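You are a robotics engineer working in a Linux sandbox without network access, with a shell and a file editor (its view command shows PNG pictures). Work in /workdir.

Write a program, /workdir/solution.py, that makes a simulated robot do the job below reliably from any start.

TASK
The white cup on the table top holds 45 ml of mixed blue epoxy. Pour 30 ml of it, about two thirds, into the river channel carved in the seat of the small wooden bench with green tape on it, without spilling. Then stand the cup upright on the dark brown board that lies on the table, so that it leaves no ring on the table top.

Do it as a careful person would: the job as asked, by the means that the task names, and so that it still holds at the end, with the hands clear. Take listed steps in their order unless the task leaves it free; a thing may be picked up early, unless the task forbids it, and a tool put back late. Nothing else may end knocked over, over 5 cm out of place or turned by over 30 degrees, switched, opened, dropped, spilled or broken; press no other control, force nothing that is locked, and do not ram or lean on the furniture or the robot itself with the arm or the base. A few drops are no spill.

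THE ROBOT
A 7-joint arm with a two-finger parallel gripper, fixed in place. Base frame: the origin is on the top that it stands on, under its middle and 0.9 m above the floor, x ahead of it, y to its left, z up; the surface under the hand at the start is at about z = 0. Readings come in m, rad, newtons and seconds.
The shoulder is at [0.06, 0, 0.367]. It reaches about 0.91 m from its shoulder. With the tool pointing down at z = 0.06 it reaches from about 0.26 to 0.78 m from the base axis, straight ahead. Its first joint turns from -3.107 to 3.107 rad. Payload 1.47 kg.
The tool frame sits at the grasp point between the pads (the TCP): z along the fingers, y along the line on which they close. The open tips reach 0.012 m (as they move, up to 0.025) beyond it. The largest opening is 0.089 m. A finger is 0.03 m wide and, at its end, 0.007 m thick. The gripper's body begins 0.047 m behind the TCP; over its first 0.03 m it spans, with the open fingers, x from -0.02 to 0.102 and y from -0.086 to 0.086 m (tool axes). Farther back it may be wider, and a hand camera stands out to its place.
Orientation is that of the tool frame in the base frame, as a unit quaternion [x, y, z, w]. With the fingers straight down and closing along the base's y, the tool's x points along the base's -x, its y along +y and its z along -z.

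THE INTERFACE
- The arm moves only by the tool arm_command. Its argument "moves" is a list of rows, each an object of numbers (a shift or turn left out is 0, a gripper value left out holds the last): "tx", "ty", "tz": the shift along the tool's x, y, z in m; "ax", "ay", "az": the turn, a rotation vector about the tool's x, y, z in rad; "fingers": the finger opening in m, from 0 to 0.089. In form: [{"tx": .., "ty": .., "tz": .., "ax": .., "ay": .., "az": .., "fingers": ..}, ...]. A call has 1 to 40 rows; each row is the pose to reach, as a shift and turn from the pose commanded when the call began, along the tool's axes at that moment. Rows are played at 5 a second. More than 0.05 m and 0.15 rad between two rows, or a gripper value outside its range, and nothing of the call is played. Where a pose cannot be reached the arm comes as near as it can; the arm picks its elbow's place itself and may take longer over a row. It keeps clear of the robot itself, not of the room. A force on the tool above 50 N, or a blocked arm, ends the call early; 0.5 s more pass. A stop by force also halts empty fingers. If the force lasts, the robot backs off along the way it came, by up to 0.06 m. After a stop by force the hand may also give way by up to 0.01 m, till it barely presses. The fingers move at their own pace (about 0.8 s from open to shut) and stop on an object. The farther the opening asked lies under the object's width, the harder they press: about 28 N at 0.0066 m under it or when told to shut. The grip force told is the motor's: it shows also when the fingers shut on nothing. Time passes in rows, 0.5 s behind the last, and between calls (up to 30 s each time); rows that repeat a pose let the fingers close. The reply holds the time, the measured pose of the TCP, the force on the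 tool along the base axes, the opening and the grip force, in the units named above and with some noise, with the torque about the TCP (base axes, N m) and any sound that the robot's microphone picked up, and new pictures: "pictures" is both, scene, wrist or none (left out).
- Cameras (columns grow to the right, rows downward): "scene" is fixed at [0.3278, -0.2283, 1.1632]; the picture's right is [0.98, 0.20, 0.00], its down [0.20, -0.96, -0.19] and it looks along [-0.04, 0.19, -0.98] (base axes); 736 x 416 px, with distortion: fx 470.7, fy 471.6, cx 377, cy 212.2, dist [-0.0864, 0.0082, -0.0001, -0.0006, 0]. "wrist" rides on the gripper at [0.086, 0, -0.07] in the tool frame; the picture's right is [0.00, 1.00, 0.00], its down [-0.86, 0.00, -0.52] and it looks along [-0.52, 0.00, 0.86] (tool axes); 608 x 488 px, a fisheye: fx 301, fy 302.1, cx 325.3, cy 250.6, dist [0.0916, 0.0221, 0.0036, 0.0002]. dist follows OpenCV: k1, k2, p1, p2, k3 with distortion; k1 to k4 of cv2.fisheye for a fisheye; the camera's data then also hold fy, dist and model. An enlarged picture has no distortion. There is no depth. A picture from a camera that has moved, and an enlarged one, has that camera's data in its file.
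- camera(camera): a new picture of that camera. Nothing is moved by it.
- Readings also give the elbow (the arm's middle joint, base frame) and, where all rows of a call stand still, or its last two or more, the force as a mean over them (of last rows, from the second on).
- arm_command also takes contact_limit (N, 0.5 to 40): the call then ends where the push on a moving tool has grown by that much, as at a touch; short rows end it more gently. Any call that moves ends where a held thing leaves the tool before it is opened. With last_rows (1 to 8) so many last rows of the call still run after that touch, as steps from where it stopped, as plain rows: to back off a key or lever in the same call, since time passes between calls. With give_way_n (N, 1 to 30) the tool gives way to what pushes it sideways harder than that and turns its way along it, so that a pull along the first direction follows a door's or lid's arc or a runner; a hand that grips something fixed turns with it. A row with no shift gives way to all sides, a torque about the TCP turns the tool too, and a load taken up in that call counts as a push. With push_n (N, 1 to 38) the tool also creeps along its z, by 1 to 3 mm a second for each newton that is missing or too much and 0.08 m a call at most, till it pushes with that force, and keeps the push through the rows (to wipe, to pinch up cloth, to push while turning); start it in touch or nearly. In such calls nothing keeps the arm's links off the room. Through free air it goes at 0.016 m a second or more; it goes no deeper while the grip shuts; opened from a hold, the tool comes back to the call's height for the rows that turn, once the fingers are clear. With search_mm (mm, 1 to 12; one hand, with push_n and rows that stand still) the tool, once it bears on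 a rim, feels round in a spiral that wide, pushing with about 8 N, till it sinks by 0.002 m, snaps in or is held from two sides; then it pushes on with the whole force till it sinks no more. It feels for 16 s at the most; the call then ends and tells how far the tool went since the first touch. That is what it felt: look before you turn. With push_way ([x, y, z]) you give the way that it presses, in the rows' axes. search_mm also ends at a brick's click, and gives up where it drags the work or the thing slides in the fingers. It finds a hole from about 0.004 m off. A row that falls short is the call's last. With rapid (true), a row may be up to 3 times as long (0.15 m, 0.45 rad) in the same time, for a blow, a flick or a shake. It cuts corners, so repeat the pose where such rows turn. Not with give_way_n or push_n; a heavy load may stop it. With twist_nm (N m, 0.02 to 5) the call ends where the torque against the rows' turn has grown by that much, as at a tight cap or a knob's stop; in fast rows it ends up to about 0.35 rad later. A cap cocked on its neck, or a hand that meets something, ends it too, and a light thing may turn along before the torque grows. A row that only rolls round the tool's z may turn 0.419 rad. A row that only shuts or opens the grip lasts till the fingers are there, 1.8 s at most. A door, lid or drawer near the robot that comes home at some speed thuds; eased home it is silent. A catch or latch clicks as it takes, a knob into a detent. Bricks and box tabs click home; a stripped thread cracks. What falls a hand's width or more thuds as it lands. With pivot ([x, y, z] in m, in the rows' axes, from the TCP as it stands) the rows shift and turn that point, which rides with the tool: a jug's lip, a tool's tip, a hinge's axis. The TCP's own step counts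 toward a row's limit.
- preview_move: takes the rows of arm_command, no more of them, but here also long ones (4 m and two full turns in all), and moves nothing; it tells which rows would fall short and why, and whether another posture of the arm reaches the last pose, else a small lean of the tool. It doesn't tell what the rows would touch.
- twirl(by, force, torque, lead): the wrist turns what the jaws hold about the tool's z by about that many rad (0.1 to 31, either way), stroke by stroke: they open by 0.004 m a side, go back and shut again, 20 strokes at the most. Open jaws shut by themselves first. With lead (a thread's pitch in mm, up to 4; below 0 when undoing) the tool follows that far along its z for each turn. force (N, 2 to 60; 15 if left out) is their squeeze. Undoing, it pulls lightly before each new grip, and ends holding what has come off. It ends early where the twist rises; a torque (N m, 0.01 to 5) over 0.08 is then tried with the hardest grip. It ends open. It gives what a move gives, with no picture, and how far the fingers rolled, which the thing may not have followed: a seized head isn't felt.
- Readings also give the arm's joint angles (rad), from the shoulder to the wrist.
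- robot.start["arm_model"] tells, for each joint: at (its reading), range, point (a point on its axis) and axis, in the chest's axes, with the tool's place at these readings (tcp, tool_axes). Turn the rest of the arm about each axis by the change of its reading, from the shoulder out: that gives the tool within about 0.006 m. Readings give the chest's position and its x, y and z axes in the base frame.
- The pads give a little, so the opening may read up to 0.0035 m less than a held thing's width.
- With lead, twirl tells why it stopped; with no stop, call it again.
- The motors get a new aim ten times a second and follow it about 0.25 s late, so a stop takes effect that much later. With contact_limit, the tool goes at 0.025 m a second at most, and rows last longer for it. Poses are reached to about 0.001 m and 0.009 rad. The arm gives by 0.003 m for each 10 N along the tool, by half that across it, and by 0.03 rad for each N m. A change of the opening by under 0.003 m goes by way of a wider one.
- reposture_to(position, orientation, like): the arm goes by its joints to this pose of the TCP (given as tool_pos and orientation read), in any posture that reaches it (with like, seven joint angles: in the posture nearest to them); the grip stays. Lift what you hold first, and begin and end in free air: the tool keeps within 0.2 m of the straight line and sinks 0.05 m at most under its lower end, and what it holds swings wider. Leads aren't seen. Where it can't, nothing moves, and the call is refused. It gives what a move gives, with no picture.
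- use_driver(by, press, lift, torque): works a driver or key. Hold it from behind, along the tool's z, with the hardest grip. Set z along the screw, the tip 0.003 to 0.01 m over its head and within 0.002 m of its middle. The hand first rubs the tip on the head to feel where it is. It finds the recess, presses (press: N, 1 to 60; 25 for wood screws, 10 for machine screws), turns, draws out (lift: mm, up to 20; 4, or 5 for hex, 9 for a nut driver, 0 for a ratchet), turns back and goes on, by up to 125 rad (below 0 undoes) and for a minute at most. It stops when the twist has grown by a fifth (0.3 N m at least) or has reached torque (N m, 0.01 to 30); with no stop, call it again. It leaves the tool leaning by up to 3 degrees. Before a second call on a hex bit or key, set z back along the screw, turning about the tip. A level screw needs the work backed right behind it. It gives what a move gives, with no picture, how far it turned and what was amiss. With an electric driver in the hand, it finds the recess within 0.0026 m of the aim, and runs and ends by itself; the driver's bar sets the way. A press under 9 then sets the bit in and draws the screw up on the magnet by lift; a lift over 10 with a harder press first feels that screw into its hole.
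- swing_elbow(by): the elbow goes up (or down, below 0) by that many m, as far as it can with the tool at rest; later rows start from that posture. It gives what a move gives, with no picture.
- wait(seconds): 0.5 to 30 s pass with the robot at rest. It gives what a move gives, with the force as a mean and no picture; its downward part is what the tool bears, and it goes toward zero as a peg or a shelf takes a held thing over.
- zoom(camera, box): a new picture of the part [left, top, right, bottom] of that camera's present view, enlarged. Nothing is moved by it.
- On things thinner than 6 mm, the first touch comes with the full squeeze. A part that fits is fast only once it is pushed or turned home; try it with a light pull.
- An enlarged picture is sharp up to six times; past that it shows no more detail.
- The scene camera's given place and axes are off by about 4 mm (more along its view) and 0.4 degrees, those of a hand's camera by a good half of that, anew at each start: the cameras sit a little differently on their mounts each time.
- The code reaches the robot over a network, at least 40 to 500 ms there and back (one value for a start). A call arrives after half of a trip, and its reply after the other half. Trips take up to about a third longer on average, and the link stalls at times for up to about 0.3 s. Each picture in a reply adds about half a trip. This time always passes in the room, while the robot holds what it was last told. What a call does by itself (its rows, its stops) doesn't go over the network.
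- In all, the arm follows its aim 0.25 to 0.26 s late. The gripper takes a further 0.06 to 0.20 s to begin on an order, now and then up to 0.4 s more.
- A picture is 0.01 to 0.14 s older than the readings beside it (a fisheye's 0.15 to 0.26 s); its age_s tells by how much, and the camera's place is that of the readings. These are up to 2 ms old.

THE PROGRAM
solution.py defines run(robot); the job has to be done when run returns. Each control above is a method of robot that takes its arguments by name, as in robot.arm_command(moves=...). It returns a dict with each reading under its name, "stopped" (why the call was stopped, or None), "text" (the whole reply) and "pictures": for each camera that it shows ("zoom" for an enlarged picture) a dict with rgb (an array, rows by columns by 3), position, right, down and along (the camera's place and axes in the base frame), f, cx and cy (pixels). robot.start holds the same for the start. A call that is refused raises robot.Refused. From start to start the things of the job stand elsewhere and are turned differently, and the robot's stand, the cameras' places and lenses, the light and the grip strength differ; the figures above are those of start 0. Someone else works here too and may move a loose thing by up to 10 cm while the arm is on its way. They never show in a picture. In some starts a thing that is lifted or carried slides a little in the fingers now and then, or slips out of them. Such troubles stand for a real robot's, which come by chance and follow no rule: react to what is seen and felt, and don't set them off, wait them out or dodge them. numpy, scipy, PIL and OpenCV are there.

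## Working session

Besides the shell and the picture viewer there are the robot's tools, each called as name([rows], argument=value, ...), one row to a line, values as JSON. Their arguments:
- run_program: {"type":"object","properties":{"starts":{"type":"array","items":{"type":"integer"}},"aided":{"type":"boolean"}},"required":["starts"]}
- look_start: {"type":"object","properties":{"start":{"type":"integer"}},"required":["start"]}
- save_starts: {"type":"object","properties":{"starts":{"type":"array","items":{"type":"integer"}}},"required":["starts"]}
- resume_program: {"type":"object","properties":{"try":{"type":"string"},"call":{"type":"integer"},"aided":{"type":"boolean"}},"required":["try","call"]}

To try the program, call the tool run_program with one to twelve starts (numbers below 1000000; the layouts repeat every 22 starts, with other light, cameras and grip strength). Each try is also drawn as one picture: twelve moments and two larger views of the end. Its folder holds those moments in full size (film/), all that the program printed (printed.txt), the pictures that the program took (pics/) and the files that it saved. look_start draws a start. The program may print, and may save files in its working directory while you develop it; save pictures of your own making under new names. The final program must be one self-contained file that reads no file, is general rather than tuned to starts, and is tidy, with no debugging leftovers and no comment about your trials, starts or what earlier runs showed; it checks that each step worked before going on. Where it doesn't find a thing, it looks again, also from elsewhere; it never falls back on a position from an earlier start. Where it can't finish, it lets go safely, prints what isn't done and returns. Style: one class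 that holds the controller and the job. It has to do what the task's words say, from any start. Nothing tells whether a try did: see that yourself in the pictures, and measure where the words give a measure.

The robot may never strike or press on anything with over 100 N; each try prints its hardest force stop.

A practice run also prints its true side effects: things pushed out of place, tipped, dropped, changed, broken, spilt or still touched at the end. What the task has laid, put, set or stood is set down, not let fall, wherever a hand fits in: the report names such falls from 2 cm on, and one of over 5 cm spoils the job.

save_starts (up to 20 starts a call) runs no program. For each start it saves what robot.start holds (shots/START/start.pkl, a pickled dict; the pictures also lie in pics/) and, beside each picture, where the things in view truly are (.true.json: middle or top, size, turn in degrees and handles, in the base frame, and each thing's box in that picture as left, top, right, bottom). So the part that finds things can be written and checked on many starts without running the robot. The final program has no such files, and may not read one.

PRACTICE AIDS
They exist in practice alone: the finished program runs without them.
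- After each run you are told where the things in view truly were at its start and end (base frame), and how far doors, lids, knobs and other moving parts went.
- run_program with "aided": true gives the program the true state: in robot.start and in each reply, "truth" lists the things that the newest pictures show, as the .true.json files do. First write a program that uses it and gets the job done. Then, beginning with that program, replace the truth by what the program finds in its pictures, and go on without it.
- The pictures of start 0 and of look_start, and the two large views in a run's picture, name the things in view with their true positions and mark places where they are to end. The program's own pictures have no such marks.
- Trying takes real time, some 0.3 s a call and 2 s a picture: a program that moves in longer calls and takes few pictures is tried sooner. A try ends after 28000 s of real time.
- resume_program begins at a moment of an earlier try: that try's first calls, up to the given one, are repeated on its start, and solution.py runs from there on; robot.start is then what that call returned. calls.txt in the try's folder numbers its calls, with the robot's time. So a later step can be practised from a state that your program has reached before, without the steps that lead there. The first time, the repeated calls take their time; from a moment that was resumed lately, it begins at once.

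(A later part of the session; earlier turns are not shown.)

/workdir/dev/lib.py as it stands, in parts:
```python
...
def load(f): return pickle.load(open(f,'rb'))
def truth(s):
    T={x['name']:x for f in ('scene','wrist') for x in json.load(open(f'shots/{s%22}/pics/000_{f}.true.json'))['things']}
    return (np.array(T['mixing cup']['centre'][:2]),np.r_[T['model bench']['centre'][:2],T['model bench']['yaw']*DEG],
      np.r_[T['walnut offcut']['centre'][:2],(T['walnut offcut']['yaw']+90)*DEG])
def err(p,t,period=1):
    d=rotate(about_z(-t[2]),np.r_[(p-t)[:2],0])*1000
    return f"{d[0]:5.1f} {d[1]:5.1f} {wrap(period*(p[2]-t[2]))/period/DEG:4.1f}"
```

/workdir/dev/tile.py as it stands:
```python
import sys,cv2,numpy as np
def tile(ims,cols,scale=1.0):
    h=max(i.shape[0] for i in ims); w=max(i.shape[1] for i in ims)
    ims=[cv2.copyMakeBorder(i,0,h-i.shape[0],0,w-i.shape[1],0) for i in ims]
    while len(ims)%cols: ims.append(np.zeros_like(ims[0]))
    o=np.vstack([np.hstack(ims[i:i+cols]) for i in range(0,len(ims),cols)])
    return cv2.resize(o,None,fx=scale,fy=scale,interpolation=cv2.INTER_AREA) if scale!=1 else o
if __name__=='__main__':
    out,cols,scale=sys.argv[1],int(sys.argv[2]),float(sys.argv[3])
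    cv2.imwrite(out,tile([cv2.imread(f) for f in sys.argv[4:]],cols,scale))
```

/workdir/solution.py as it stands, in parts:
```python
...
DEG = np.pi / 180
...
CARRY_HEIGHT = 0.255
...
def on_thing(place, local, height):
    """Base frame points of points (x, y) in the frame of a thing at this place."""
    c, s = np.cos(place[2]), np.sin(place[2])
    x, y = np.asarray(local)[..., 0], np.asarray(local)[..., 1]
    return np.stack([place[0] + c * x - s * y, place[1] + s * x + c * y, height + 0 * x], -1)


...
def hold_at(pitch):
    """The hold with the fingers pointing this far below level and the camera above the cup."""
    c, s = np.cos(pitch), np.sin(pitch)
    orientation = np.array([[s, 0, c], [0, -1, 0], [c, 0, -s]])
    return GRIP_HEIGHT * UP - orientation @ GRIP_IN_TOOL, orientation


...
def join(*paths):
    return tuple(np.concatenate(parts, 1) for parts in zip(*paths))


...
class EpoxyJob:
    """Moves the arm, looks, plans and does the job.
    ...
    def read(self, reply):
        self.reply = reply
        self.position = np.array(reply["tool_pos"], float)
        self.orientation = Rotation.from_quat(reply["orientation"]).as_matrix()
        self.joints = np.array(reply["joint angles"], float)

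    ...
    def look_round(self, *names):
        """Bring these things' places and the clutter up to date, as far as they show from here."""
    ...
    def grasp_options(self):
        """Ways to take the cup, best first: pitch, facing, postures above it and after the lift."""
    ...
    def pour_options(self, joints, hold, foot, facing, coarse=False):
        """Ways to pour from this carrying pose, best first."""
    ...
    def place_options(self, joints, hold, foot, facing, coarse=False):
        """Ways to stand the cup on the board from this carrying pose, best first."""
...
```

```bash
cd /workdir && cat src/d_class* src/e_plan*
```

```text
# ---------------------------------------------------------------- the controller and the job

class EpoxyJob:
    """Moves the arm, looks, plans and does the job.

    A step that fails raises RuntimeError and is tried again; a thing that can't be found from
    anywhere raises LookupError and ends the job.
    """

    def __init__(self, robot):
        self.robot = robot
        self.arm = read_arm(robot.start)
        self.read(robot.start)
        self.cup = self.bench = self.board = None
        self.lost = {"cup", "bench", "board"}
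        self.seen_full, self.seen_free = np.zeros((2, *ROOM_SHAPE), bool)
        self.clutter = np.ones(ROOM_SHAPE)
        self.camera_offsets = []
        self.hold = None
        self.volume, self.volume_bias = FULL_ML, 0.0
        self.on_board = False

    # ------------------------------------------------------------ moving

    def read(self, reply):
        self.reply = reply
        self.position = np.array(reply["tool_pos"], float)
        self.orientation = Rotation.from_quat(reply["orientation"]).as_matrix()
        self.joints = np.array(reply["joint angles"], float)

    def play(self, positions, orientations, **options):
        """One call that passes through these poses, a row for each."""
        shifts = (positions - self.position) @ self.orientation
        turns = Rotation.from_matrix(self.orientation.T @ orientations).as_rotvec()
        rows = [dict(zip(("tx", "ty", "tz", "ax", "ay", "az"), map(float, row)))
                for row in np.hstack([shifts, turns])]
        self.read(self.robot.arm_command(moves=rows, **options))
        return self.reply["stopped"]

    def try_move(self, path, stride=0.035, swing=0.1, **options):
        """Follow a path with eased starts and stops. Gives the reason if it ends early."""
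        positions = np.vstack([self.position, np.reshape(path[0], (-1, 3))])
        turns = Rotation.from_matrix(np.vstack([[self.orientation], np.reshape(path[1], (-1, 3, 3))]))
        lengths = np.maximum(np.linalg.norm(np.diff(positions, axis=0), axis=1) / stride,
                             (turns[:-1].inv() * turns[1:]).magnitude() / swing)
        run = np.r_[0, np.cumsum(lengths + 1e-6)]
        ends = np.linspace(0, run[-1], 1 + int(np.ceil(run[-1] / 36)))
        for begin, end in zip(ends, ends[1:]):
            count = int(np.ceil(end - begin)) + 3
            pace = np.minimum(np.minimum(np.arange(count), np.arange(count)[::-1]) + 1, 3)
            at = np.minimum(begin + (end - begin) * np.cumsum(pace) / pace.sum(), end)
            stopped = self.play(np.stack([np.interp(at, run, axis) for axis in positions.T], 1),
                                Slerp(run, turns)(at).as_matrix(), **options)
            if stopped:
                return stopped
        if np.linalg.norm(self.position - positions[-1]) > 0.015:
            return "it fell short of its goal"
        return None

    def move(self, path, **options):
        """Follow a path to its end, with the cup still in the fingers if it was there."""
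        stopped = self.try_move(path, **options)
        if stopped:
            raise RuntimeError(f"the arm stopped: {stopped}")
        self.check_grip()

    def grip(self, opening):
        self.read(self.robot.arm_command(moves=[{"fingers": opening}] * 5))

    def pause(self, seconds):
        self.read(self.robot.wait(seconds=seconds))

    def holding(self):
        return self.reply["grip_force"] > 1.5 and SHUT - 0.002 < self.reply["finger_gap"] < OPEN - 0.004

    def check_grip(self):
        if self.hold is not None and not self.holding():
            raise RuntimeError("the cup is not in the fingers")

    def cup_pose(self):
        """Foot and attitude of the cup in the hand."""
        attitude = self.orientation @ self.hold[1].T
        return self.position - attitude @ self.hold[0], attitude

    def carrying(self):
        """Foot and facing of the upright cup in the hand."""
        foot, attitude = self.cup_pose()
        return foot, np.arctan2(-attitude[0, 1], attitude[1, 1])

    def hand(self):
        return HAND if self.hold is None else hand_with_cup(self.hold)

    # ------------------------------------------------------------ looking

    def look(self, camera, box=None):
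        """A view from this camera, or an enlarged part of it."""
        if box is None:
            picture = self.robot.camera(camera=camera)["pictures"][camera]
        else:
            picture = self.robot.zoom(camera=camera, box=box)["pictures"]["zoom"]
        hand = HAND if self.hold is None else hand_with_cup(self.hold, np.vstack([CUP_BALLS, MOUTH]))
        middles, radii = body_balls(self.arm, self.joints[None], hand)
        view = make_view(picture, middles[0], radii)
        if camera == "wrist":
            if box is None and self.hold is None:
                self.camera_offsets.append(finger_offset(view, self.position, self.orientation))
            view["position"] -= np.median(self.camera_offsets or [0]) * self.orientation[:, 1]
        return view

    def look_closer(self, view, points):
        box = box_round(view, points)
        if box is None:
            raise RuntimeError("the cup is out of the hand camera's sight")
        return self.look("wrist", box)

    def find(self, name, view):
        """The place of the bench, the board or the standing cup in a view, or None."""
        if name == "cup":
            for base in (0.0, BOARD_HEIGHT):
                foot = spot_cup(view, self.volume, base)
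                if foot is not None and (base > 0) == (
                        self.board is not None and box_distance(foot, self.board, BOARD_HALF, 1) < 0):
                    return foot
            return None
        spot, fit = (spot_bench, fit_bench) if name == "bench" else (spot_board, fit_board)
        for guess in (spot(view), getattr(self, name)):
            place = None if guess is None else fit(view, guess, 70)
            if place is not None:
                return place
        return None

    def look_round(self, *names):
        """Bring these things' places and the clutter up to date, as far as they show from here."""
        views = [self.look("scene"), self.look("wrist")]
        for name in sorted(names):
            places = (self.find(name, view) for view in (views[::-1] if name == "cup" else views))
            place = next((place for place in places if place is not None), None)
            if place is not None:
                setattr(self, name, place)
                self.lost.discard(name)
        self.map_clutter(views)

    def map_clutter(self, views):
        """A cell counts as full where it seemed so in some view, and no view saw through it."""
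        cells = ROOM_CORNER + ROOM_CELL * np.moveaxis(np.indices(ROOM_SHAPE), 0, -1)
        flat = cells.reshape(ROOM_SHAPE[0], -1, 3)
        for view in views:
            seen = visible(view, flat).reshape(ROOM_SHAPE)
            heights = sample(view, clutter_heights(view, self.board), flat).reshape(ROOM_SHAPE)
            self.seen_full |= seen & (heights > cells[..., 2])
            self.seen_free |= seen & (heights <= cells[..., 2])
        if self.hold is None and self.cup is not None:
            self.seen_free |= post_distance(cells, self.cup, RIM_RADIUS + 0.005, 0, 1) < 0
        full = self.seen_full & ~self.seen_free
        if full.any():
            self.clutter = ndimage.distance_transform_edt(~full) * ROOM_CELL

    def survey(self, *names):
        """Look for these things, and swing the arm round to look again while any is missing."""
        self.look_round(*names)
        shoulder = self.arm["points"][0] * (1, 1, 0)
        for bearing in (0.8, 0.0, -0.8, -1.5, 1.5):
            missing = self.lost.intersection(names)
            if not missing:
                return
            turns = about_z(np.linspace(0, bearing - np.arctan2(*(self.position - shoulder)[1::-1]), 12))
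            path = (shoulder + turns @ (self.position - shoulder))[None], (turns @ self.orientation)[None]
            if np.isfinite(self.follow(self.joints, path, self.hand())[1][0]):
                self.move(path)
                self.look_round(*missing)
        if self.lost.intersection(names):
            raise LookupError("found no " + " and no ".join(sorted(self.lost.intersection(names))))

    def centre_cup(self):
        """The standing cup's place, to a millimetre, from the edge of its epoxy."""
        view = self.look("wrist")
        foot = self.find("cup", view)
        if foot is None:
            raise RuntimeError("the cup does not show where it stood")
        level, radius = pool_of(self.volume)
        view = self.look_closer(view, foot + ring(radius + 0.015, level))
        sights = trace_pool(view, foot + level * UP, np.eye(3), radius, 0.001)
        if len(sights) >= 40:
            edge = on_plane(view["position"], sights, foot + level * UP, UP)
            shift, count = fit_circle(edge[:, :2], radius)
            if count >= 40:
                return foot + np.r_[shift, 0]
        raise RuntimeError("the epoxy in the cup does not show clearly")

    def gauge_cup(self):
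        """Measure how the upright cup sits in the hand. Gives its content's reading and the view."""
        foot, attitude = self.cup_pose()
        level, radius = pool_of(self.volume)
        view = self.look("wrist")
        rim = trace_rim(view, foot + CUP_HEIGHT * attitude[:, 2], attitude)
        middle = pool_middle(view, foot + level * attitude[:, 2], self.volume)
        close = self.look_closer(view, middle + ring(0.04, 0))
        pool = trace_pool(close, middle, about_z(self.carrying()[1]), radius, 0.005)
        if min(len(rim), len(pool)) >= 50:
            foot, attitude, reading, share = fit_cup(view["position"], rim, pool, foot, attitude, self.volume)
            if share > 0.5:
                self.hold = (self.position - foot) @ attitude, attitude.T @ self.orientation
                return reading, view
        raise RuntimeError("the cup does not show between the fingers")

    # ------------------------------------------------------------ planning

    def posture_cost(self, joints, hand, cup_place=None):
        """How tight these postures are against limits and things; infinite where they touch."""
        middles, radii = body_balls(self.arm, joints, hand)
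        owner = np.r_[self.arm["owner"], np.full(len(hand), 6)]
        moving, link, far = owner > 0, (owner > 0) & (owner < 6), (owner > 3)

        def gap(distance, part):
            return (distance(middles[:, part]) - radii[part]).min(1)

        def apart(first, second):
            offsets = middles[:, first, None] - middles[:, None, second]
            return (np.linalg.norm(offsets, axis=-1) - radii[first, None] - radii[second]).min((1, 2))

        def things(points):
            distance = np.full(points.shape[:-1], 1.0)
            if self.bench is not None:
                distance = box_distance(points, self.bench, SEAT_HALF + 0.003, SEAT_HEIGHT + 0.003)
            return distance

        def stand(points):
            return np.minimum.reduce([box_distance(points, *PLATE),
                                      post_distance(points, MAST, 0.03, 0, 0.8),
                                      post_distance(points, MAST, 0.08, 0.78, 0.95)])

        def clutter(points):
            cells = np.moveaxis((points - ROOM_CORNER) / ROOM_CELL, -1, 0)
            return ndimage.map_coordinates(self.clutter, cells, order=1, mode="nearest")

        links = np.minimum(gap(things, link), gap(lambda p: p[..., 2] - BOARD_HEIGHT, link))
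        if cup_place is not None:
            links = np.minimum(links, gap(
                lambda p: post_distance(p, cup_place, RIM_RADIUS, 0, CUP_HEIGHT + BOARD_HEIGHT), link))
        fingers = gap(things, owner == 6)
        bare = (owner == 6) & (np.arange(len(owner)) < len(self.arm["owner"]) + len(HAND))
        itself = np.minimum.reduce([gap(stand, moving), apart(far, owner < 2),
                                    apart(bare, (owner > 1) & (owner < 5))])
        limit = np.minimum(joints - self.arm["limits"][:, 0], self.arm["limits"][:, 1] - joints).min(1)
        bend = joints[:, 3] - STRAIGHT_ELBOW
        loose = gap(clutter, link | bare)
        cost = (4 * shortfall(links, 0.07) + 0.3 * shortfall(links, 0.17) + 2 * shortfall(fingers, 0.035)
                + 2 * shortfall(itself, 0.04) + 1.5 * shortfall(limit, 0.35) + shortfall(bend, 0.6)
                + shortfall(loose, 0.03))
        free = (links > 0.012) & (fingers > 0.008) & (itself > 0) & (limit > 0.04) & (bend > 0.08)
        return np.where(free, cost, np.inf)

    def follow(self, joints, path, hand, cup_place=None):
        """Play candidate paths on the arm's model. Gives the last postures and each path's cost."""
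        count, steps = path[0].shape[:2]
        joints = np.array(np.broadcast_to(joints, (count, 7)))
        worst, travel = np.zeros(count), np.zeros(count)
        for step in range(steps):
            alive = np.flatnonzero(np.isfinite(worst))
            if not len(alive):
                break
            moved = joints[alive]
            for _ in range(3):
                motion, error = step_toward(self.arm, moved, path[0][alive, step], path[1][alive, step])
                moved = moved + motion
            stride = abs(moved - joints[alive]).max(1)
            cost = self.posture_cost(moved, hand, cup_place) + 4 * np.maximum(stride - 0.35, 0)
            worst[alive] = np.maximum(worst[alive], np.where(error < 0.002, cost, np.inf))
            travel[alive] += stride
            joints[alive] = moved
        return joints, worst + 0.05 * travel

    def grasp_options(self):
        """Ways to take the cup, best first: pitch, facing, postures above it and after the lift."""
        shoulder = self.arm["points"][0]
        foot = self.cup
        bearing = np.arctan2(*(foot - shoulder)[1::-1])
        seeds = np.array([(bearing - swing / 2, 0.5, swing, 1.8, roll, flex, 0)
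                          for swing in (-1, 0, 1)
                          for roll, flex in ((0, -0.3), (-1.6, 0.9), (1.6, 0.9), (-1.3, -0.8),
                                             (1.3, -0.8), (0, 1.5))])
        facing = np.repeat(bearing + np.arange(-180, 180, 15) * DEG, len(seeds))
        feet = np.tile(foot, (len(facing), 1))
        options = []
        for pitch in (45 * DEG, 37 * DEG, 28 * DEG):
            hold = hold_at(pitch)
            leave = leave_path(hold, feet, facing)
            joints = np.tile(seeds, (len(facing) // len(seeds), 1))
            for _ in range(40):
                motion, error = step_toward(self.arm, joints, leave[0][:, 0], leave[1][:, 0], 1e-3)
                joints = wrap(joints + motion)
            good = np.flatnonzero(error < 0.001)
            above, going = self.follow(joints[good], (leave[0][good], leave[1][good]), HAND, foot)
            lift = lift_path(hold, feet[good], facing[good], np.linspace(foot[2], CARRY_HEIGHT, 6))
            lifted, lifting = self.follow(joints[good], lift, hand_with_cup(hold))
            coming = np.max([self.posture_cost(self.joints + share * (above - self.joints), HAND, foot)
                             for share in np.linspace(0.15, 0.85, 6)], 0)
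            costs = (going + 0.5 * lifting + 0.3 * (45 * DEG - pitch) + 0.2 * np.minimum(coming, 10)
                     + 0.01 * abs(above - self.joints).sum(1))
            options += [{"cost": cost, "pitch": pitch, "facing": face, "above": a, "lifted": b}
                        for cost, face, a, b in zip(costs, facing[good], above, lifted)
                        if np.isfinite(cost)]
        distinct = []
        for option in sorted(options, key=lambda option: option["cost"]):
            if all(abs(option["lifted"] - other["lifted"]).max() > 0.35
                   or option["pitch"] != other["pitch"] for other in distinct):
                distinct.append(option)
        return distinct

    def pour_options(self, joints, hold, foot, facing, coarse=False):
        """Ways to pour from this carrying pose, best first."""
        shares = (0.2, 0.35, 0.52, 0.7) if coarse else (0.14, 0.2, 0.28, 0.36, 0.44, 0.52, 0.62, 0.72, 0.8)
        share, way, side = (a.ravel() for a in np.meshgrid(
            shares, np.arange(0, 360, 30 if coarse else 15) * DEG,
            np.arange(-90, 91, 30 if coarse else 22.5) * DEG))
        local, run = along_channel(share)
        target = on_thing(self.bench, local, SEAT_HEIGHT)
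        way = way + self.bench[2] + run
        tilt = tilt_path(hold, target, way, way - side, np.linspace(0, LAST_TILT, 8))
        wrists = tilt[0] - WRIST_LENGTH * tilt[1][..., 2] - self.arm["points"][0]
        near = np.flatnonzero(np.linalg.norm(wrists, axis=-1).max(1) < WRIST_REACH)
        share, way, side, run, target = (a[near] for a in (share, way, side, run, target))
        over = target - RIM_RADIUS * heading(way) + (CARRY_HEIGHT - SEAT_HEIGHT) * UP
        hand = hand_with_cup(hold)
        carry = carry_path(hold, self.arm["points"][0], foot, facing, over, way - side)
        upright, carrying = self.follow(joints, carry, hand)
        good = np.flatnonzero(np.isfinite(carrying))
        costs = np.full(len(near), np.inf)
        costs[good] = carrying[good] + self.follow(
            upright[good], (tilt[0][near[good]], tilt[1][near[good]]), hand)[1]
        costs += (0.5 * (side / (90 * DEG)) ** 2 + 3 * (share - 0.48) ** 2
                  + 0.25 * np.sin(way - self.bench[2] - run) ** 2)
        return [{"cost": costs[i], "share": share[i], "way": way[i], "facing": way[i] - side[i],
                 "foot": over[i], "upright": upright[i]}
                for i in np.argsort(costs)[:12] if np.isfinite(costs[i])]

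    def place_options(self, joints, hold, foot, facing, coarse=False):
        """Ways to stand the cup on the board from this carrying pose, best first."""
        along, to_facing = (a.ravel() for a in np.meshgrid(
            np.linspace(-0.13, 0.13, 5 if coarse else 11), np.arange(0, 360, 15) * DEG))
        spot = on_thing(self.board, np.stack([along, 0 * along], -1), BOARD_HEIGHT)
        over = spot + (CARRY_HEIGHT - BOARD_HEIGHT) * UP
        down = join(carry_path(hold, self.arm["points"][0], foot, facing, over, to_facing),
                    lift_path(hold, spot, to_facing, np.linspace(CARRY_HEIGHT, BOARD_HEIGHT - 0.004, 7)))
        standing, costs = self.follow(joints, down, hand_with_cup(hold))
        good = np.flatnonzero(np.isfinite(costs))
        costs[good] += 0.5 * self.follow(
            standing[good], leave_path(hold, spot[good], to_facing[good]), HAND)[1]
        costs += 30 * along ** 2 + 0.2 * np.cos(to_facing - self.board[2]) ** 2
        return [{"cost": costs[i], "along": along[i], "facing": to_facing[i], "foot": over[i]}
                for i in np.argsort(costs)[:12] if np.isfinite(costs[i])]

    def plan_grasps(self):
        """Grasps from which the pour and the setting down can follow, best first."""
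        plans = []
        for rank, grasp in enumerate(self.grasp_options()[:24]):
            best = min((plan["total"] for plan in plans), default=np.inf)
            if rank >= 3 and best < grasp["cost"] + 2.5 or rank >= 8 and plans:
                break
            hold = hold_at(grasp["pitch"])
            pours = self.pour_options(grasp["lifted"], hold, np.r_[self.cup[:2], CARRY_HEIGHT],
                                      grasp["facing"], coarse=True)
            for pour in pours[:2]:
                places = self.place_options(pour["upright"], hold, pour["foot"], pour["facing"], coarse=True)
                if places:
                    plans.append({**grasp, "total": grasp["cost"] + pour["cost"] + places[0]["cost"],
                                  "pour": pour, "place": places[0]})
                    break
        return sorted(plans, key=lambda plan: plan["total"])
```

```bash
cd /workdir && cat src/f_job*; ls dev; cat dev/lib.py dev/t13.py dev/t12.py dev/t11.py
```

```text
    # ------------------------------------------------------------ taking the cup

    def go_above_cup(self):
        """Bring the open hand above the cup in a posture that suits the whole job; gives the plan."""
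        for plan in self.plan_grasps():
            positions, orientations = leave_path(hold_at(plan["pitch"]), self.cup[None],
                                                 np.array([plan["facing"]]))
            try:
                self.read(self.robot.reposture_to(
                    position=positions[0, -1].tolist(), like=plan["above"].tolist(),
                    orientation=Rotation.from_matrix(orientations[0, -1]).as_quat().tolist()))
            except self.robot.Refused:
                continue
            if not self.reply["stopped"] and abs(self.joints - plan["above"]).max() < 0.5:
                return plan
        raise RuntimeError("found no way to take the cup")

    def take_cup(self):
        self.lost.add("cup")
        self.survey("cup", "bench", "board")
        plan = self.go_above_cup()
        hold, facing = hold_at(plan["pitch"]), np.array([plan["facing"]])
        planned = self.cup
        self.look_round("cup", "bench", "board")
        path = backward(leave_path(hold, self.cup[None], facing))
        if (np.linalg.norm(self.cup - planned) > 0.04
                or self.follow(self.joints, path, HAND, self.cup)[1][0] > plan["cost"] + 0.6):
            raise RuntimeError("the way down to the cup has changed")
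        self.move((path[0][0, :-2], path[1][0, :-2]))

        planned, self.cup = self.cup, self.centre_cup()
        if np.linalg.norm(self.cup - planned) > 0.025:
            raise RuntimeError("the cup has been moved")
        path = backward(leave_path(hold, self.cup[None], facing))
        self.move((path[0][0, -3:], path[1][0, -3:]), stride=0.005, contact_limit=4)
        self.close_on_cup(hold, facing[0])

        foot = self.carrying()[0]
        self.move(lift_path(self.hold, foot[None], facing, [self.cup[2] + 0.02]), stride=0.006)
        self.move(lift_path(self.hold, foot[None], facing, [CARRY_HEIGHT]), stride=0.03)
        self.pause(1)
        self.gauge_cup()

    def close_on_cup(self, hold, facing):
        """With the open fingers round the cup: set them true, and grip it lightly."""
        self.hold = hold
        self.gauge_cup()
        self.cup = np.r_[self.cup_pose()[0][:2], self.cup[2]]
        self.hold = None
        self.move(tool_for(hold, self.cup, about_z(facing)), stride=0.003)
        self.grip(SHUT)
        self.hold, self.on_board = hold, False
        self.check_grip()
        self.volume_bias = self.gauge_cup()[0] - self.volume

    # ------------------------------------------------------------ pouring

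    def excess(self):
        return self.volume - (FULL_ML - POUR_ML)

    def carry(self, foot, facing):
        self.move(carry_path(self.hold, self.arm["points"][0], *self.carrying(),
                             foot[None], np.array([facing])), stride=0.03)

    def go_over_bench(self):
        """Carry the cup to where it can be tipped over the channel; gives that way to pour."""
        self.survey("bench")
        options = self.pour_options(self.joints, self.hold, *self.carrying())
        if not options:
            self.stand_cup()
            raise RuntimeError("the channel is out of reach with this grip")
        option = next((option for option in options[:4] if self.place_options(
            option["upright"], self.hold, option["foot"], option["facing"], coarse=True)), options[0])
        planned = self.bench
        self.carry(option["foot"], option["facing"])
        self.look_round("bench")
        if np.linalg.norm(self.bench[:2] - planned[:2]) > 0.025:
            raise RuntimeError("the bench has been moved")
        return option

    def tilt(self, option, start, end, swing):
        """Tip the cup from one tilt to another, with its lip over the channel all the way."""
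        target = on_thing(self.bench, along_channel(option["share"])[0], SEAT_HEIGHT)
        self.move(tilt_path(self.hold, target[None], np.array([option["way"]]),
                            np.array([option["facing"]]), np.linspace(start, end, 8)[1:]),
                  stride=0.02, swing=swing)

    def take_aim(self):
        """With the cup half tipped: find the channel anew. Tells whether the cup sits as it did."""
        view = self.look("wrist")
        place = fit_bench(view, self.bench, 40)
        if place is None:
            self.lost.add("bench")
            raise RuntimeError("the channel does not show under the cup")
        self.bench = place
        foot, attitude = self.cup_pose()
        mouth = foot + CUP_HEIGHT * attitude[:, 2]
        rim = on_plane(view["position"], trace_rim(view, mouth, attitude), mouth, attitude[:, 2]) @ attitude
        return len(rim) >= 50 and np.linalg.norm(fit_circle(rim[:, :2], RIM_RADIUS - 0.001)[0]) < 0.003

    def pour(self):
        """Pour in portions, and after each stand the cup up in the hand to see what is left."""
        option = self.go_over_bench()
        self.volume = min(self.gauge_cup()[0] - self.volume_bias, self.volume)
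        extra = 0.0
        for _ in range(8):
            if self.excess() < TOLERANCE_ML:
                return
            self.tilt(option, 0, AIM_TILT, 0.08)
            if not self.take_aim():
                self.tilt(option, AIM_TILT, 0, 0.08)
                self.pause(2)
                self.gauge_cup()
                continue
            portion = min(self.excess(), 0.8 * self.excess() + 1)
            deepest = min(np.interp(self.volume - portion, LEFT_ML, TILTS) + extra, LAST_TILT)
            onset = np.interp(self.volume, LEFT_ML, TILTS) - 4 * DEG
            self.tilt(option, AIM_TILT, onset, 0.05)
            self.tilt(option, onset, deepest, 0.005)
            self.pause(DWELL)
            tipped = self.orientation
            self.tilt(option, deepest, 55 * DEG, 0.05)
            self.pause(1.5)
            self.tilt(option, 55 * DEG, 0, 0.08)
            self.pause(2.5)
            self.volume = self.gauge_cup()[0] - self.volume_bias
            reached = np.arccos(tipped[2] @ self.hold[1][2])
            extra = np.clip(reached - np.interp(self.volume, LEFT_ML, TILTS), extra - 2 * DEG, extra + 2 * DEG)
        if self.excess() >= TOLERANCE_ML:
            raise RuntimeError("the pour did not come to its measure")

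    # ------------------------------------------------------------ setting the cup down

    def stand_cup(self):
        """Stand the cup on the board, let go, and see that it stands there."""
        self.survey("board")
        options = self.place_options(self.joints, self.hold, *self.carrying())
        if not options:
            raise RuntimeError("the board is out of reach")
        local, facing = (options[0]["along"], 0), np.array([options[0]["facing"]])
        planned = self.board
        self.carry(options[0]["foot"], facing[0])
        self.look_round("board")
        if np.linalg.norm(self.board[:2] - planned[:2]) > 0.025:
            raise RuntimeError("the board has been moved")
        for height in (0.04, 0.02):
            spot = on_thing(self.board, local, BOARD_HEIGHT)
            self.move(lift_path(self.hold, spot[None], facing, [BOARD_HEIGHT + height]), stride=0.03)
            place = fit_board(self.gauge_cup()[1], self.board, 14)
            if place is None:
                self.lost.add("board")
                raise RuntimeError("the board does not show under the cup")
            self.board = place
        self.set_down(on_thing(self.board, local, BOARD_HEIGHT), facing)
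        self.cup = self.centre_cup()
        self.withdraw()
        if self.cup[2] == 0 or box_distance(self.cup, self.board, BOARD_HALF, 1) > 0.004 - FOOT_RADIUS:
            raise RuntimeError("the cup is not wholly on the board")
        self.on_board = True

    def set_down(self, spot, facing):
        """Lower the cup until it is felt to stand on the spot, open, and draw the fingers back."""
        self.move(lift_path(self.hold, spot[None], facing, [spot[2] + 0.012]), stride=0.005)
        for _ in range(4):
            touched = self.try_move(lift_path(self.hold, spot[None], facing, [spot[2] - 0.012]),
                                    stride=0.0015, contact_limit=1.5)
            self.check_grip()
            if touched and self.cup_pose()[0][2] < spot[2] + 0.007:
                self.grip(OPEN)
                self.hold = None
                self.move((self.position - STANDOFF * self.orientation[:, 2], self.orientation), stride=0.01)
                return
        raise RuntimeError("the cup found no footing")

    def withdraw(self):
        rise = max(CLEAR_HEIGHT - self.position[2], 0)
        self.try_move((self.position + rise * UP, self.orientation))

    # ------------------------------------------------------------ the whole job

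    def recover(self):
        """After a failed step: lift the cup upright if it is still held, else draw the hand clear."""
        self.pause(0.5)
        if self.hold is not None and self.holding():
            foot, attitude = self.cup_pose()
            facing = about_z(self.carrying()[1])
            lip = foot + attitude @ (0, 0, CUP_HEIGHT)
            self.try_move(tool_for(self.hold, np.r_[lip[:2], CARRY_HEIGHT], facing), stride=0.02, swing=0.06)
            return
        self.hold = None
        self.grip(OPEN)
        if self.position[2] < CLEAR_HEIGHT - 0.01 and self.orientation[2, 2] < 0:
            self.try_move((self.position - STANDOFF * self.orientation[:, 2], self.orientation), stride=0.01)
        self.withdraw()

    def let_go(self):
        """Put a cup that is still held on the board, or else back where it stood."""
        def put_back():
            facing = self.carrying()[1]
            self.carry(np.r_[self.cup[:2], CARRY_HEIGHT], facing)
            self.set_down(self.cup, np.array([facing]))
            self.withdraw()

        for step in (self.stand_cup, put_back):
            if self.hold is not None:
                try:
                    step()
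                except (RuntimeError, LookupError, self.robot.Refused):
                    self.recover()

    def run(self):
        for _ in range(10):
            try:
                if self.hold is None:
                    self.take_cup()
                if self.excess() >= TOLERANCE_ML:
                    self.pour()
                self.stand_cup()
                break
            except (RuntimeError, LookupError, self.robot.Refused) as trouble:
                print(f"Trouble: {trouble}.")
                self.recover()
                if isinstance(trouble, LookupError):
                    break
        self.let_go()
        poured = FULL_ML - self.volume
        print(f"Poured about {poured:.0f} ml into the channel." if abs(poured - POUR_ML) < 3 else
              f"Not done: {POUR_ML:.0f} ml were to be poured; about {poured:.0f} ml were last seen gone.")
        print("The cup stands on the board." if self.on_board else "Not done: the cup is not on the board.")


def run(robot):
    EpoxyJob(robot).run()
base.py
cam.py
exp_pour1.py
kin.py
lib.py
mont.py
t1.py
t10.py
t11.py
t12.py
t13.py
t2.py
t3.py
t4.py
t5.py
t6.py
t7.py
t8.py
t9.py
tile.py
tp.py
x1.py
x2.py
x3.py
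x4.py
x5.py
import pickle,sys,json,time,glob,os
exec(''.join(open(f).read() for f in ('src/a_head.py','src/b_geom.py','src/c_vision.py','src/c_fine.py')),globals())
sys.path.insert(0,'dev')
from tile import tile
np.set_printoptions(precision=4,suppress=True,linewidth=200)
def load(f): return pickle.load(open(f,'rb'))
def truth(s):
    T={x['name']:x for f in ('scene','wrist') for x in json.load(open(f'shots/{s%22}/pics/000_{f}.true.json'))['things']}
    return (np.array(T['mixing cup']['centre'][:2]),np.r_[T['model bench']['centre'][:2],T['model bench']['yaw']*DEG],
      np.r_[T['walnut offcut']['centre'][:2],(T['walnut offcut']['yaw']+90)*DEG])
def err(p,t,period=1):
    d=rotate(about_z(-t[2]),np.r_[(p-t)[:2],0])*1000
    return f"{d[0]:5.1f} {d[1]:5.1f} {wrap(period*(p[2]-t[2]))/period/DEG:4.1f}"
exec(open('dev/lib.py').read()); sys.path.insert(0,'.'); sys.dont_write_bytecode=True
import solution as S
class Fake:
    Refused=KeyError
    def __init__(s,d): s.start=d
    def camera(s,camera): return s.start
ims=[]
for s in [int(a) for a in sys.argv[1:]] or range(22):
    d=load(f'shots/{s}/start.pkl'); cup,bench,board=truth(s)
    j=S.EpoxyJob(Fake(d)); t=time.time(); j.look_round('cup','bench','board'); t=time.time()-t
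    if j.lost: print(s,'lost',j.lost); continue
    o=f"{s:2d} {t:.1f}s cup {np.hypot(*(j.cup[:2]-cup))*1000:4.1f} {err(j.bench,bench)} | {err(j.board,board,2)}"
    t=time.time(); P=j.plan_grasps(); t=time.time()-t; p=P[0]; b=np.arctan2(j.cup[1],j.cup[0]-.06)
    print(o,f"{t:.1f}s n={len(P)} tot {p['total']:.2f} | grasp {p['cost']:.2f} pitch {p['pitch']/DEG:.0f} rel {wrap(p['facing']-b)/DEG:.0f}",np.round(p['lifted'],1),f"| pour {p['pour']['cost']:.2f} sh {p['pour']['share']} side {(p['pour']['way']-p['pour']['facing'])/DEG:.0f} | place {p['place']['cost']:.2f} {p['place']['along']:.2f}",flush=True)
    v=j.look('scene'); im=v['rgb'][:,:,::-1].copy(); full=j.seen_full&~j.seen_free
    top=np.where(full.any(2),full.shape[2]-1-full[:,:,::-1].argmax(2),-1)
    for i,k in np.argwhere(top>=2):
        u=project(v,ROOM_CORNER+ROOM_CELL*np.array([i,k,top[i,k]]))
        cv2.circle(im,tuple(np.rint(u).astype(int)),1,(0,0,255) if top[i,k]>4 else (255,160,0),-1)
    pos,R=tool_for(hold_at(p['pitch']),j.cup,about_z(p['facing']))
    for h in HAND: cv2.circle(im,tuple(np.rint(project(v,pos+R@h[:3])).astype(int)),int(h[3]*430),(0,255,0),1)
    ims.append(im)
cv2.imwrite('out/a.png',tile(ims[:12],3,0.85))
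exec(open('dev/lib.py').read())
o=[]
for s in range(40):
    d=load(f'shots/{s}/start.pkl'); v=make_view(d['pictures']['wrist'],np.zeros((0,3)),np.zeros(0))
    o.append(finger_offset(v,np.array(d['tool_pos']),Rotation.from_quat(d['orientation']).as_matrix())*1000)
print(np.round(o,1),np.std(o))
for run,names in (('009_start5','standoff at grip lift b0 c0 overboard low2 open'),('010_start9','standoff at grip up2 lift over s0 s1 s1w s2 s2w s3 s3w s4 s4w s5 s5w s6 low2'),('011_start3','standoff at grip lift s0 s0w')):
  for n in names.split():
    d=load(f'runs/{run}/{n}.pkl'); V={k:make_view(p,np.zeros((0,3)),np.zeros(0)) for k,p in d['pictures'].items()}
    o=f"{run[4:]} {n:9s} {finger_offset(V['wrist'],d['pos'],d['R'])*1000:5.1f}"
    if d['hold'] is not None:
        att=d['R']@d['hold'][1].T; foot=d['pos']-att@d['hold'][0]
        w=V.get('pool',V['zoom']); pool=trace_pool(w,foot+att[:,2]*.015,att,.028)
        for k in ('zoom','wrist'):
            rim=trace_rim(V[k],foot+att[:,2]*CUP_HEIGHT,att)
            f,a,vol,q=fit_cup(w['position'],rim,pool,foot,att,30)
            T=[t for t in d['truth'] if 'cup' in t['name']][0]
            o+=f" | {np.round((f+a[:,2]*.047-T['centre'])@att*1000,1)} tilt {np.round((a[:,2]@att)[:2]/DEG,1)} V {vol:5.1f} q {q:.2f}"
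        o+=f" true tilt {T['tilt']}"
    print(o)
exec(open('dev/lib.py').read())
for s in [int(a) for a in sys.argv[1:]] or range(40):
    d=load(f'shots/{s}/start.pkl'); cup,bench,board=truth(s)
    arm=read_arm(d); m,r=body_balls(arm,np.array([d['joint angles']]),HAND)
    o=f'{s:2d}'; t=time.time()
    for c in ('scene','wrist'):
        v=make_view(d['pictures'][c],m[0],r)
        for nm,spot,fit,tr,per in (('B',spot_bench,fit_bench,bench,1),('W',spot_board,fit_board,board,2)):
            p=spot(v)
            if p is None: o+=f' | {nm} '+' '*(32 if nm=='B' else 24); continue
            p,seen,found,n=fit(v,p)
            o+=f' | {nm} {err(p,tr,per)} {found[:n].sum():3d}/{seen[:n].sum():3d}'+(f' {found[n:].sum():3d}/{seen[n:].sum():3d}' if nm=='B' else '')
    print(o,f'{time.time()-t:.1f}s',flush=True)
```

```bash
cd /workdir && cat > dev/t14.py <<'EOF'
exec(open('dev/lib.py').read()); sys.path.insert(0,'.'); sys.dont_write_bytecode=True
import solution as S
class Fake:
    Refused=KeyError
    def __init__(s,d): s.start=d
    def camera(s,camera): return s.start
for s in range(22):
    cup,bench,board=truth(s)
    sh=np.array([.06,0])
    ends=on_thing(board,np.array([(-.177,0),(0,0),(.177,0)]),0)[:,:2]
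    print(s,'cup',cup,round(np.linalg.norm(cup-sh),3),'bench',bench[:2],round(np.linalg.norm(bench[:2]-sh),3),'board',board[:2],np.linalg.norm(ends-sh,axis=1))
EOF
python3 dev/t14.py; python3 dev/t13.py 19 20 21 0 1 13 2>&1 | tail
```

```text
0 cup [0.636 0.121] 0.589 bench [ 0.336 -0.207] 0.345 board [0.325 0.252] [0.2844 0.3657 0.4992]
1 cup [0.355 0.043] 0.298 bench [ 0.414 -0.194] 0.404 board [0.558 0.223] [0.6238 0.5456 0.5186]
2 cup [ 0.536 -0.302] 0.564 bench [0.721 0.171] 0.683 board [ 0.801 -0.317] [0.7704 0.806  0.8765]
3 cup [0.284 0.103] 0.247 bench [ 0.49  -0.147] 0.454 board [0.592 0.207] [0.4072 0.5709 0.7407]
4 cup [0.672 0.007] 0.612 bench [0.953 0.009] 0.893 board [ 0.916 -0.271] [0.7279 0.8979 1.0701]
5 cup [ 0.596 -0.327] 0.628 bench [0.696 0.106] 0.645 board [ 0.804 -0.279] [0.9175 0.7946 0.6954]
6 cup [0.48  0.026] 0.421 bench [0.55  0.484] 0.689 board [0.854 0.259] [1.009  0.8352 0.663 ]
7 cup [0.305 0.255] 0.354 bench [0.456 0.117] 0.413 board [0.269 0.591] [0.7924 0.6269 0.4698]
8 cup [ 0.625 -0.221] 0.607 bench [ 0.762 -0.046] 0.704 board [ 0.639 -0.341] [0.5214 0.672  0.833 ]
9 cup [ 0.569 -0.169] 0.536 bench [ 0.764 -0.056] 0.706 board [ 0.622 -0.474] [0.7497 0.7352 0.7626]
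10 cup [0.586 0.027] 0.527 bench [ 0.251 -0.23 ] 0.299 board [0.371 0.096] [0.4378 0.3255 0.2879]
11 cup [ 0.735 -0.355] 0.763 bench [ 0.567 -0.076] 0.513 board [ 0.543 -0.502] [0.8131 0.6966 0.6099]
12 cup [ 0.3   -0.468] 0.526 bench [ 0.55  -0.642] 0.808 board [ 0.19  -0.624] [0.8117 0.6374 0.4651]
13 cup [0.272 0.127] 0.247 bench [ 0.275 -0.257] 0.335 board [0.568 0.153] [0.3537 0.5305 0.7074]
14 cup [0.465 0.027] 0.406 bench [ 0.336 -0.379] 0.469 board [0.292 0.319] [0.4821 0.3944 0.376 ]
15 cup [ 0.473 -0.227] 0.471 bench [ 0.879 -0.205] 0.844 board [ 0.659 -0.563] [0.9002 0.8221 0.7771]
16 cup [0.239 0.287] 0.338 bench [0.49  0.183] 0.467 board [0.266 0.615] [0.7245 0.6486 0.6157]
17 cup [0.368 0.287] 0.421 bench [0.507 0.042] 0.449 board [0.214 0.409] [0.612  0.437  0.2648]
18 cup [ 0.65  -0.354] 0.688 bench [ 0.803 -0.082] 0.748 board [ 0.922 -0.441] [1.1342 0.9683 0.807 ]
19 cup [0.493 0.012] 0.433 bench [ 0.225 -0.301] 0.343 board [0.346 0.069] [0.3475 0.2942 0.3392]
20 cup [ 0.866 -0.204] 0.831 bench [0.952 0.022] 0.892 board [ 0.672 -0.269] [0.7392 0.6685 0.6404]
21 cup [ 0.603 -0.094] 0.551 bench [0.805 0.187] 0.768 board [ 0.741 -0.44 ] [0.9753 0.8108 0.6529]
19 2.2s cup  1.5   3.8   6.5 -0.2 |   2.4  -8.1 -0.2 3.2s n=3 tot 1.35 | grasp 0.30 pitch 45 rel 105 [-0.9  0.3  0.6  1.9  0.5  1.5 -2.3] | pour 0.83 sh 0.35 side 0 | place 0.23 0.00
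20 2.4s cup  2.4   2.1   0.8  0.8 |  -0.7  -2.2  0.4 1.8s n=3 tot 1.83 | grasp 0.44 pitch 28 rel 30 [ 0.3  1.3 -1.4  1.2  2.3  1.2 -1.5] | pour 1.17 sh 0.35 side 60 | place 0.21 0.00
21 2.3s cup  2.7   1.2   0.8  0.4 |  -2.1   0.9  0.4 2.3s n=3 tot 1.66 | grasp 0.32 pitch 45 rel -60 [-0.9  0.3  1.1  2.  -1.2  1.2  2. ] | pour 1.15 sh 0.7 side -30 | place 0.20 0.00
 0 2.5s cup  1.1  -3.8  -0.7 -0.2 |  -0.0   0.5  0.4 3.0s n=3 tot 2.22 | grasp 1.20 pitch 45 rel 90 [-0.1  0.6  0.   1.4  0.7  1.5 -2.1] | pour 0.83 sh 0.52 side 0 | place 0.18 0.00
 1 2.0s cup  5.3   1.3   2.8  0.2 |   0.8  -0.4  0.0 2.9s n=3 tot 2.31 | grasp 1.05 pitch 28 rel -150 [ 1.4  0.9 -1.4  1.8  0.1  2.   2.2] | pour 0.76 sh 0.52 side 0 | place 0.50 -0.07
13 2.3s cup  3.6   2.2   4.6  0.2 |  -3.2  -1.6  0.3 3.1s n=3 tot 1.36 | grasp 0.35 pitch 28 rel -135 [-1.  -0.4  1.8  2.2 -0.2  1.8  2.6] | pour 0.81 sh 0.52 side 0 | place 0.19 0.00
```

View /workdir/out/a.png

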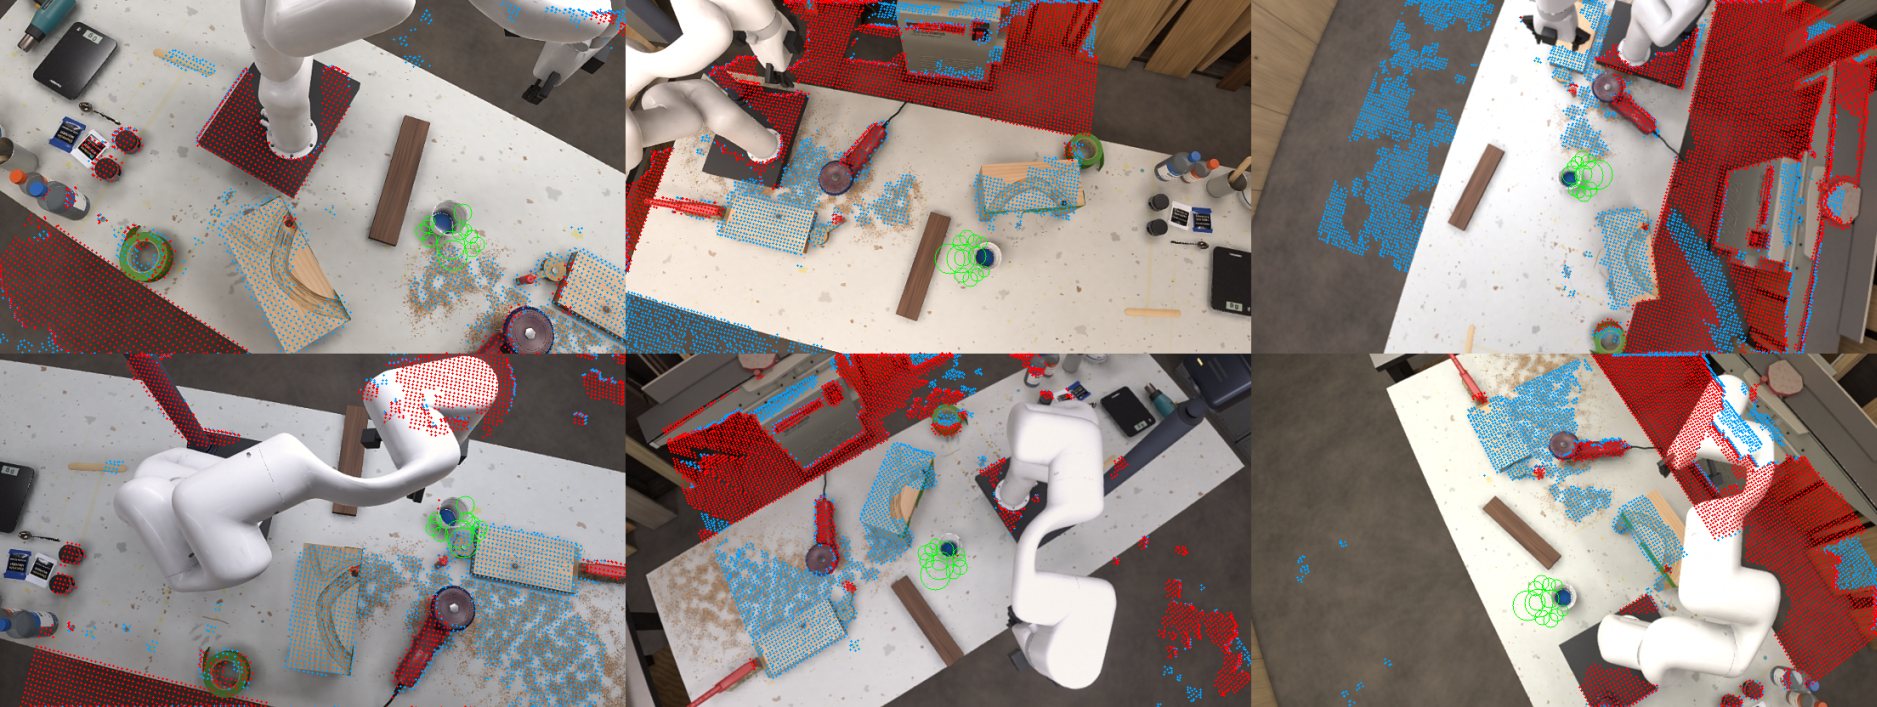

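```bash
cd /workdir && cat > dev/t14.py <<'EOF'
exec(open('dev/lib.py').read()); sys.path.insert(0,'.'); sys.dont_write_bytecode=True
import solution as S
class Fake:
    Refused=KeyError
    def __init__(s,d): s.start=d
    def camera(s,camera): return s.start
s=18
d=load(f'shots/{s}/start.pkl'); cup,bench,board=truth(s)
j=S.EpoxyJob(Fake(d)); j.look_round('cup','bench','board')
print(j.board,board,err(j.board,board,2))
for bd in (j.board,board):
  j.board=bd
  for g in j.grasp_options()[:12]:
    hold=hold_at(g['pitch'])
    P=j.pour_options(g['lifted'],hold,np.r_[j.cup[:2],CARRY_HEIGHT],g['facing'],coarse=True)
    o=f"{g['cost']:.2f} {g['pitch']/DEG:.0f} {g['facing']/DEG:.0f} n={len(P)}"
    for p in P[:3]:
        L=j.place_options(p['upright'],hold,p['foot'],p['facing'],coarse=True)
        o+=f" | {p['cost']:.2f} "+' '.join(f"({l['cost']:.2f} {l['along']:.2f} {l['facing']/DEG:.0f})" for l in L[:2])
    print(o)
EOF
python3 dev/t14.py; python3 - <<'EOF'
import cv2
a=cv2.imread('/workdir/shots/18/pics/000_scene.png');cv2.imwrite('/workdir/out/b.png',cv2.resize(a,None,fx=2,fy=2))
EOF
```

```text
[ 0.9333 -0.4475  3.0502] [ 0.922  -0.441   3.0543] -11.8   5.5 -0.2
0.32 45 29 n=12 | 0.93  | 0.99  | 1.04 
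0.32 45 44 n=12 | 0.95  | 0.99  | 1.04 
0.32 45 29 n=12 | 0.93  | 0.99  | 1.04 
0.32 45 44 n=12 | 0.94  | 0.98  | 1.04 
0.32 45 29 n=12 | 0.92  | 0.99  | 1.04 
0.32 45 44 n=12 | 0.95  | 0.99  | 1.04 
0.32 45 -31 n=12 | 0.96  | 1.04  | 1.10 
0.32 45 29 n=12 | 0.91  | 0.99  | 1.04 
0.32 45 44 n=12 | 0.93  | 0.98  | 1.03 
0.33 45 29 n=12 | 0.91  | 0.98  | 1.03 
0.33 45 14 n=12 | 0.91  | 0.99  | 1.04 
0.33 45 -1 n=12 | 0.91  | 0.99  | 1.06 
0.32 45 29 n=12 | 0.93 (1.02 0.13 345) (1.03 0.13 330) | 0.99 (1.03 0.13 345) (1.05 0.13 330) | 1.04 (1.04 0.13 345) (1.06 0.13 330)
0.32 45 44 n=12 | 0.95 (0.96 0.13 345) (0.96 0.13 330) | 0.99 (0.96 0.13 345) (0.96 0.13 330) | 1.04 (0.97 0.13 345) (0.97 0.13 330)
0.32 45 29 n=12 | 0.93 (0.95 0.13 345) (0.95 0.13 330) | 0.99 (0.95 0.13 345) (0.95 0.13 330) | 1.04 (0.96 0.13 345) (0.97 0.13 330)
0.32 45 44 n=12 | 0.94 (0.88 0.13 330) (0.90 0.13 345) | 0.98 (0.88 0.13 330) (0.91 0.13 345) | 1.04 (0.90 0.13 330) (0.92 0.13 345)
0.32 45 29 n=12 | 0.92 (0.90 0.13 330) (0.91 0.13 345) | 0.99 (0.90 0.13 330) (0.91 0.13 345) | 1.04 (0.91 0.13 330) (0.92 0.13 345)
0.32 45 44 n=12 | 0.95 (1.06 0.13 345) (1.14 0.13 330) | 0.99 (1.07 0.13 345) (1.16 0.13 330) | 1.04 (1.09 0.13 345) (1.18 0.13 330)
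0.32 45 -31 n=12 | 0.96 (0.87 0.13 330) (0.91 0.13 345) | 1.04 (0.87 0.13 330) (0.91 0.13 345) | 1.10 (0.88 0.13 330) (0.92 0.13 345)
0.32 45 29 n=12 | 0.91 (0.87 0.13 330) (0.93 0.13 345) | 0.99 (0.90 0.13 330) (0.95 0.13 345) | 1.04 (0.91 0.13 330) (0.96 0.13 345)
0.32 45 44 n=12 | 0.93 (0.89 0.13 330) (0.95 0.13 345) | 0.98 (0.92 0.13 330) (1.06 0.13 315) | 1.03 (0.94 0.13 330) (1.07 0.13 315)
0.33 45 29 n=12 | 0.91 (1.01 0.13 330) | 0.98 (1.02 0.13 330) | 1.03 (1.04 0.13 330)
0.33 45 14 n=12 | 0.91 (0.90 0.13 330) (1.03 0.13 315) | 0.99 (0.93 0.13 330) (1.07 0.13 315) | 1.04 (0.95 0.13 330) (1.09 0.13 315)
0.33 45 -1 n=12 | 0.91 (0.86 0.13 330) (0.91 0.13 345) | 0.99 (0.87 0.13 330) (0.92 0.13 345) | 1.06 (0.87 0.13 330) (0.92 0.13 345)
```

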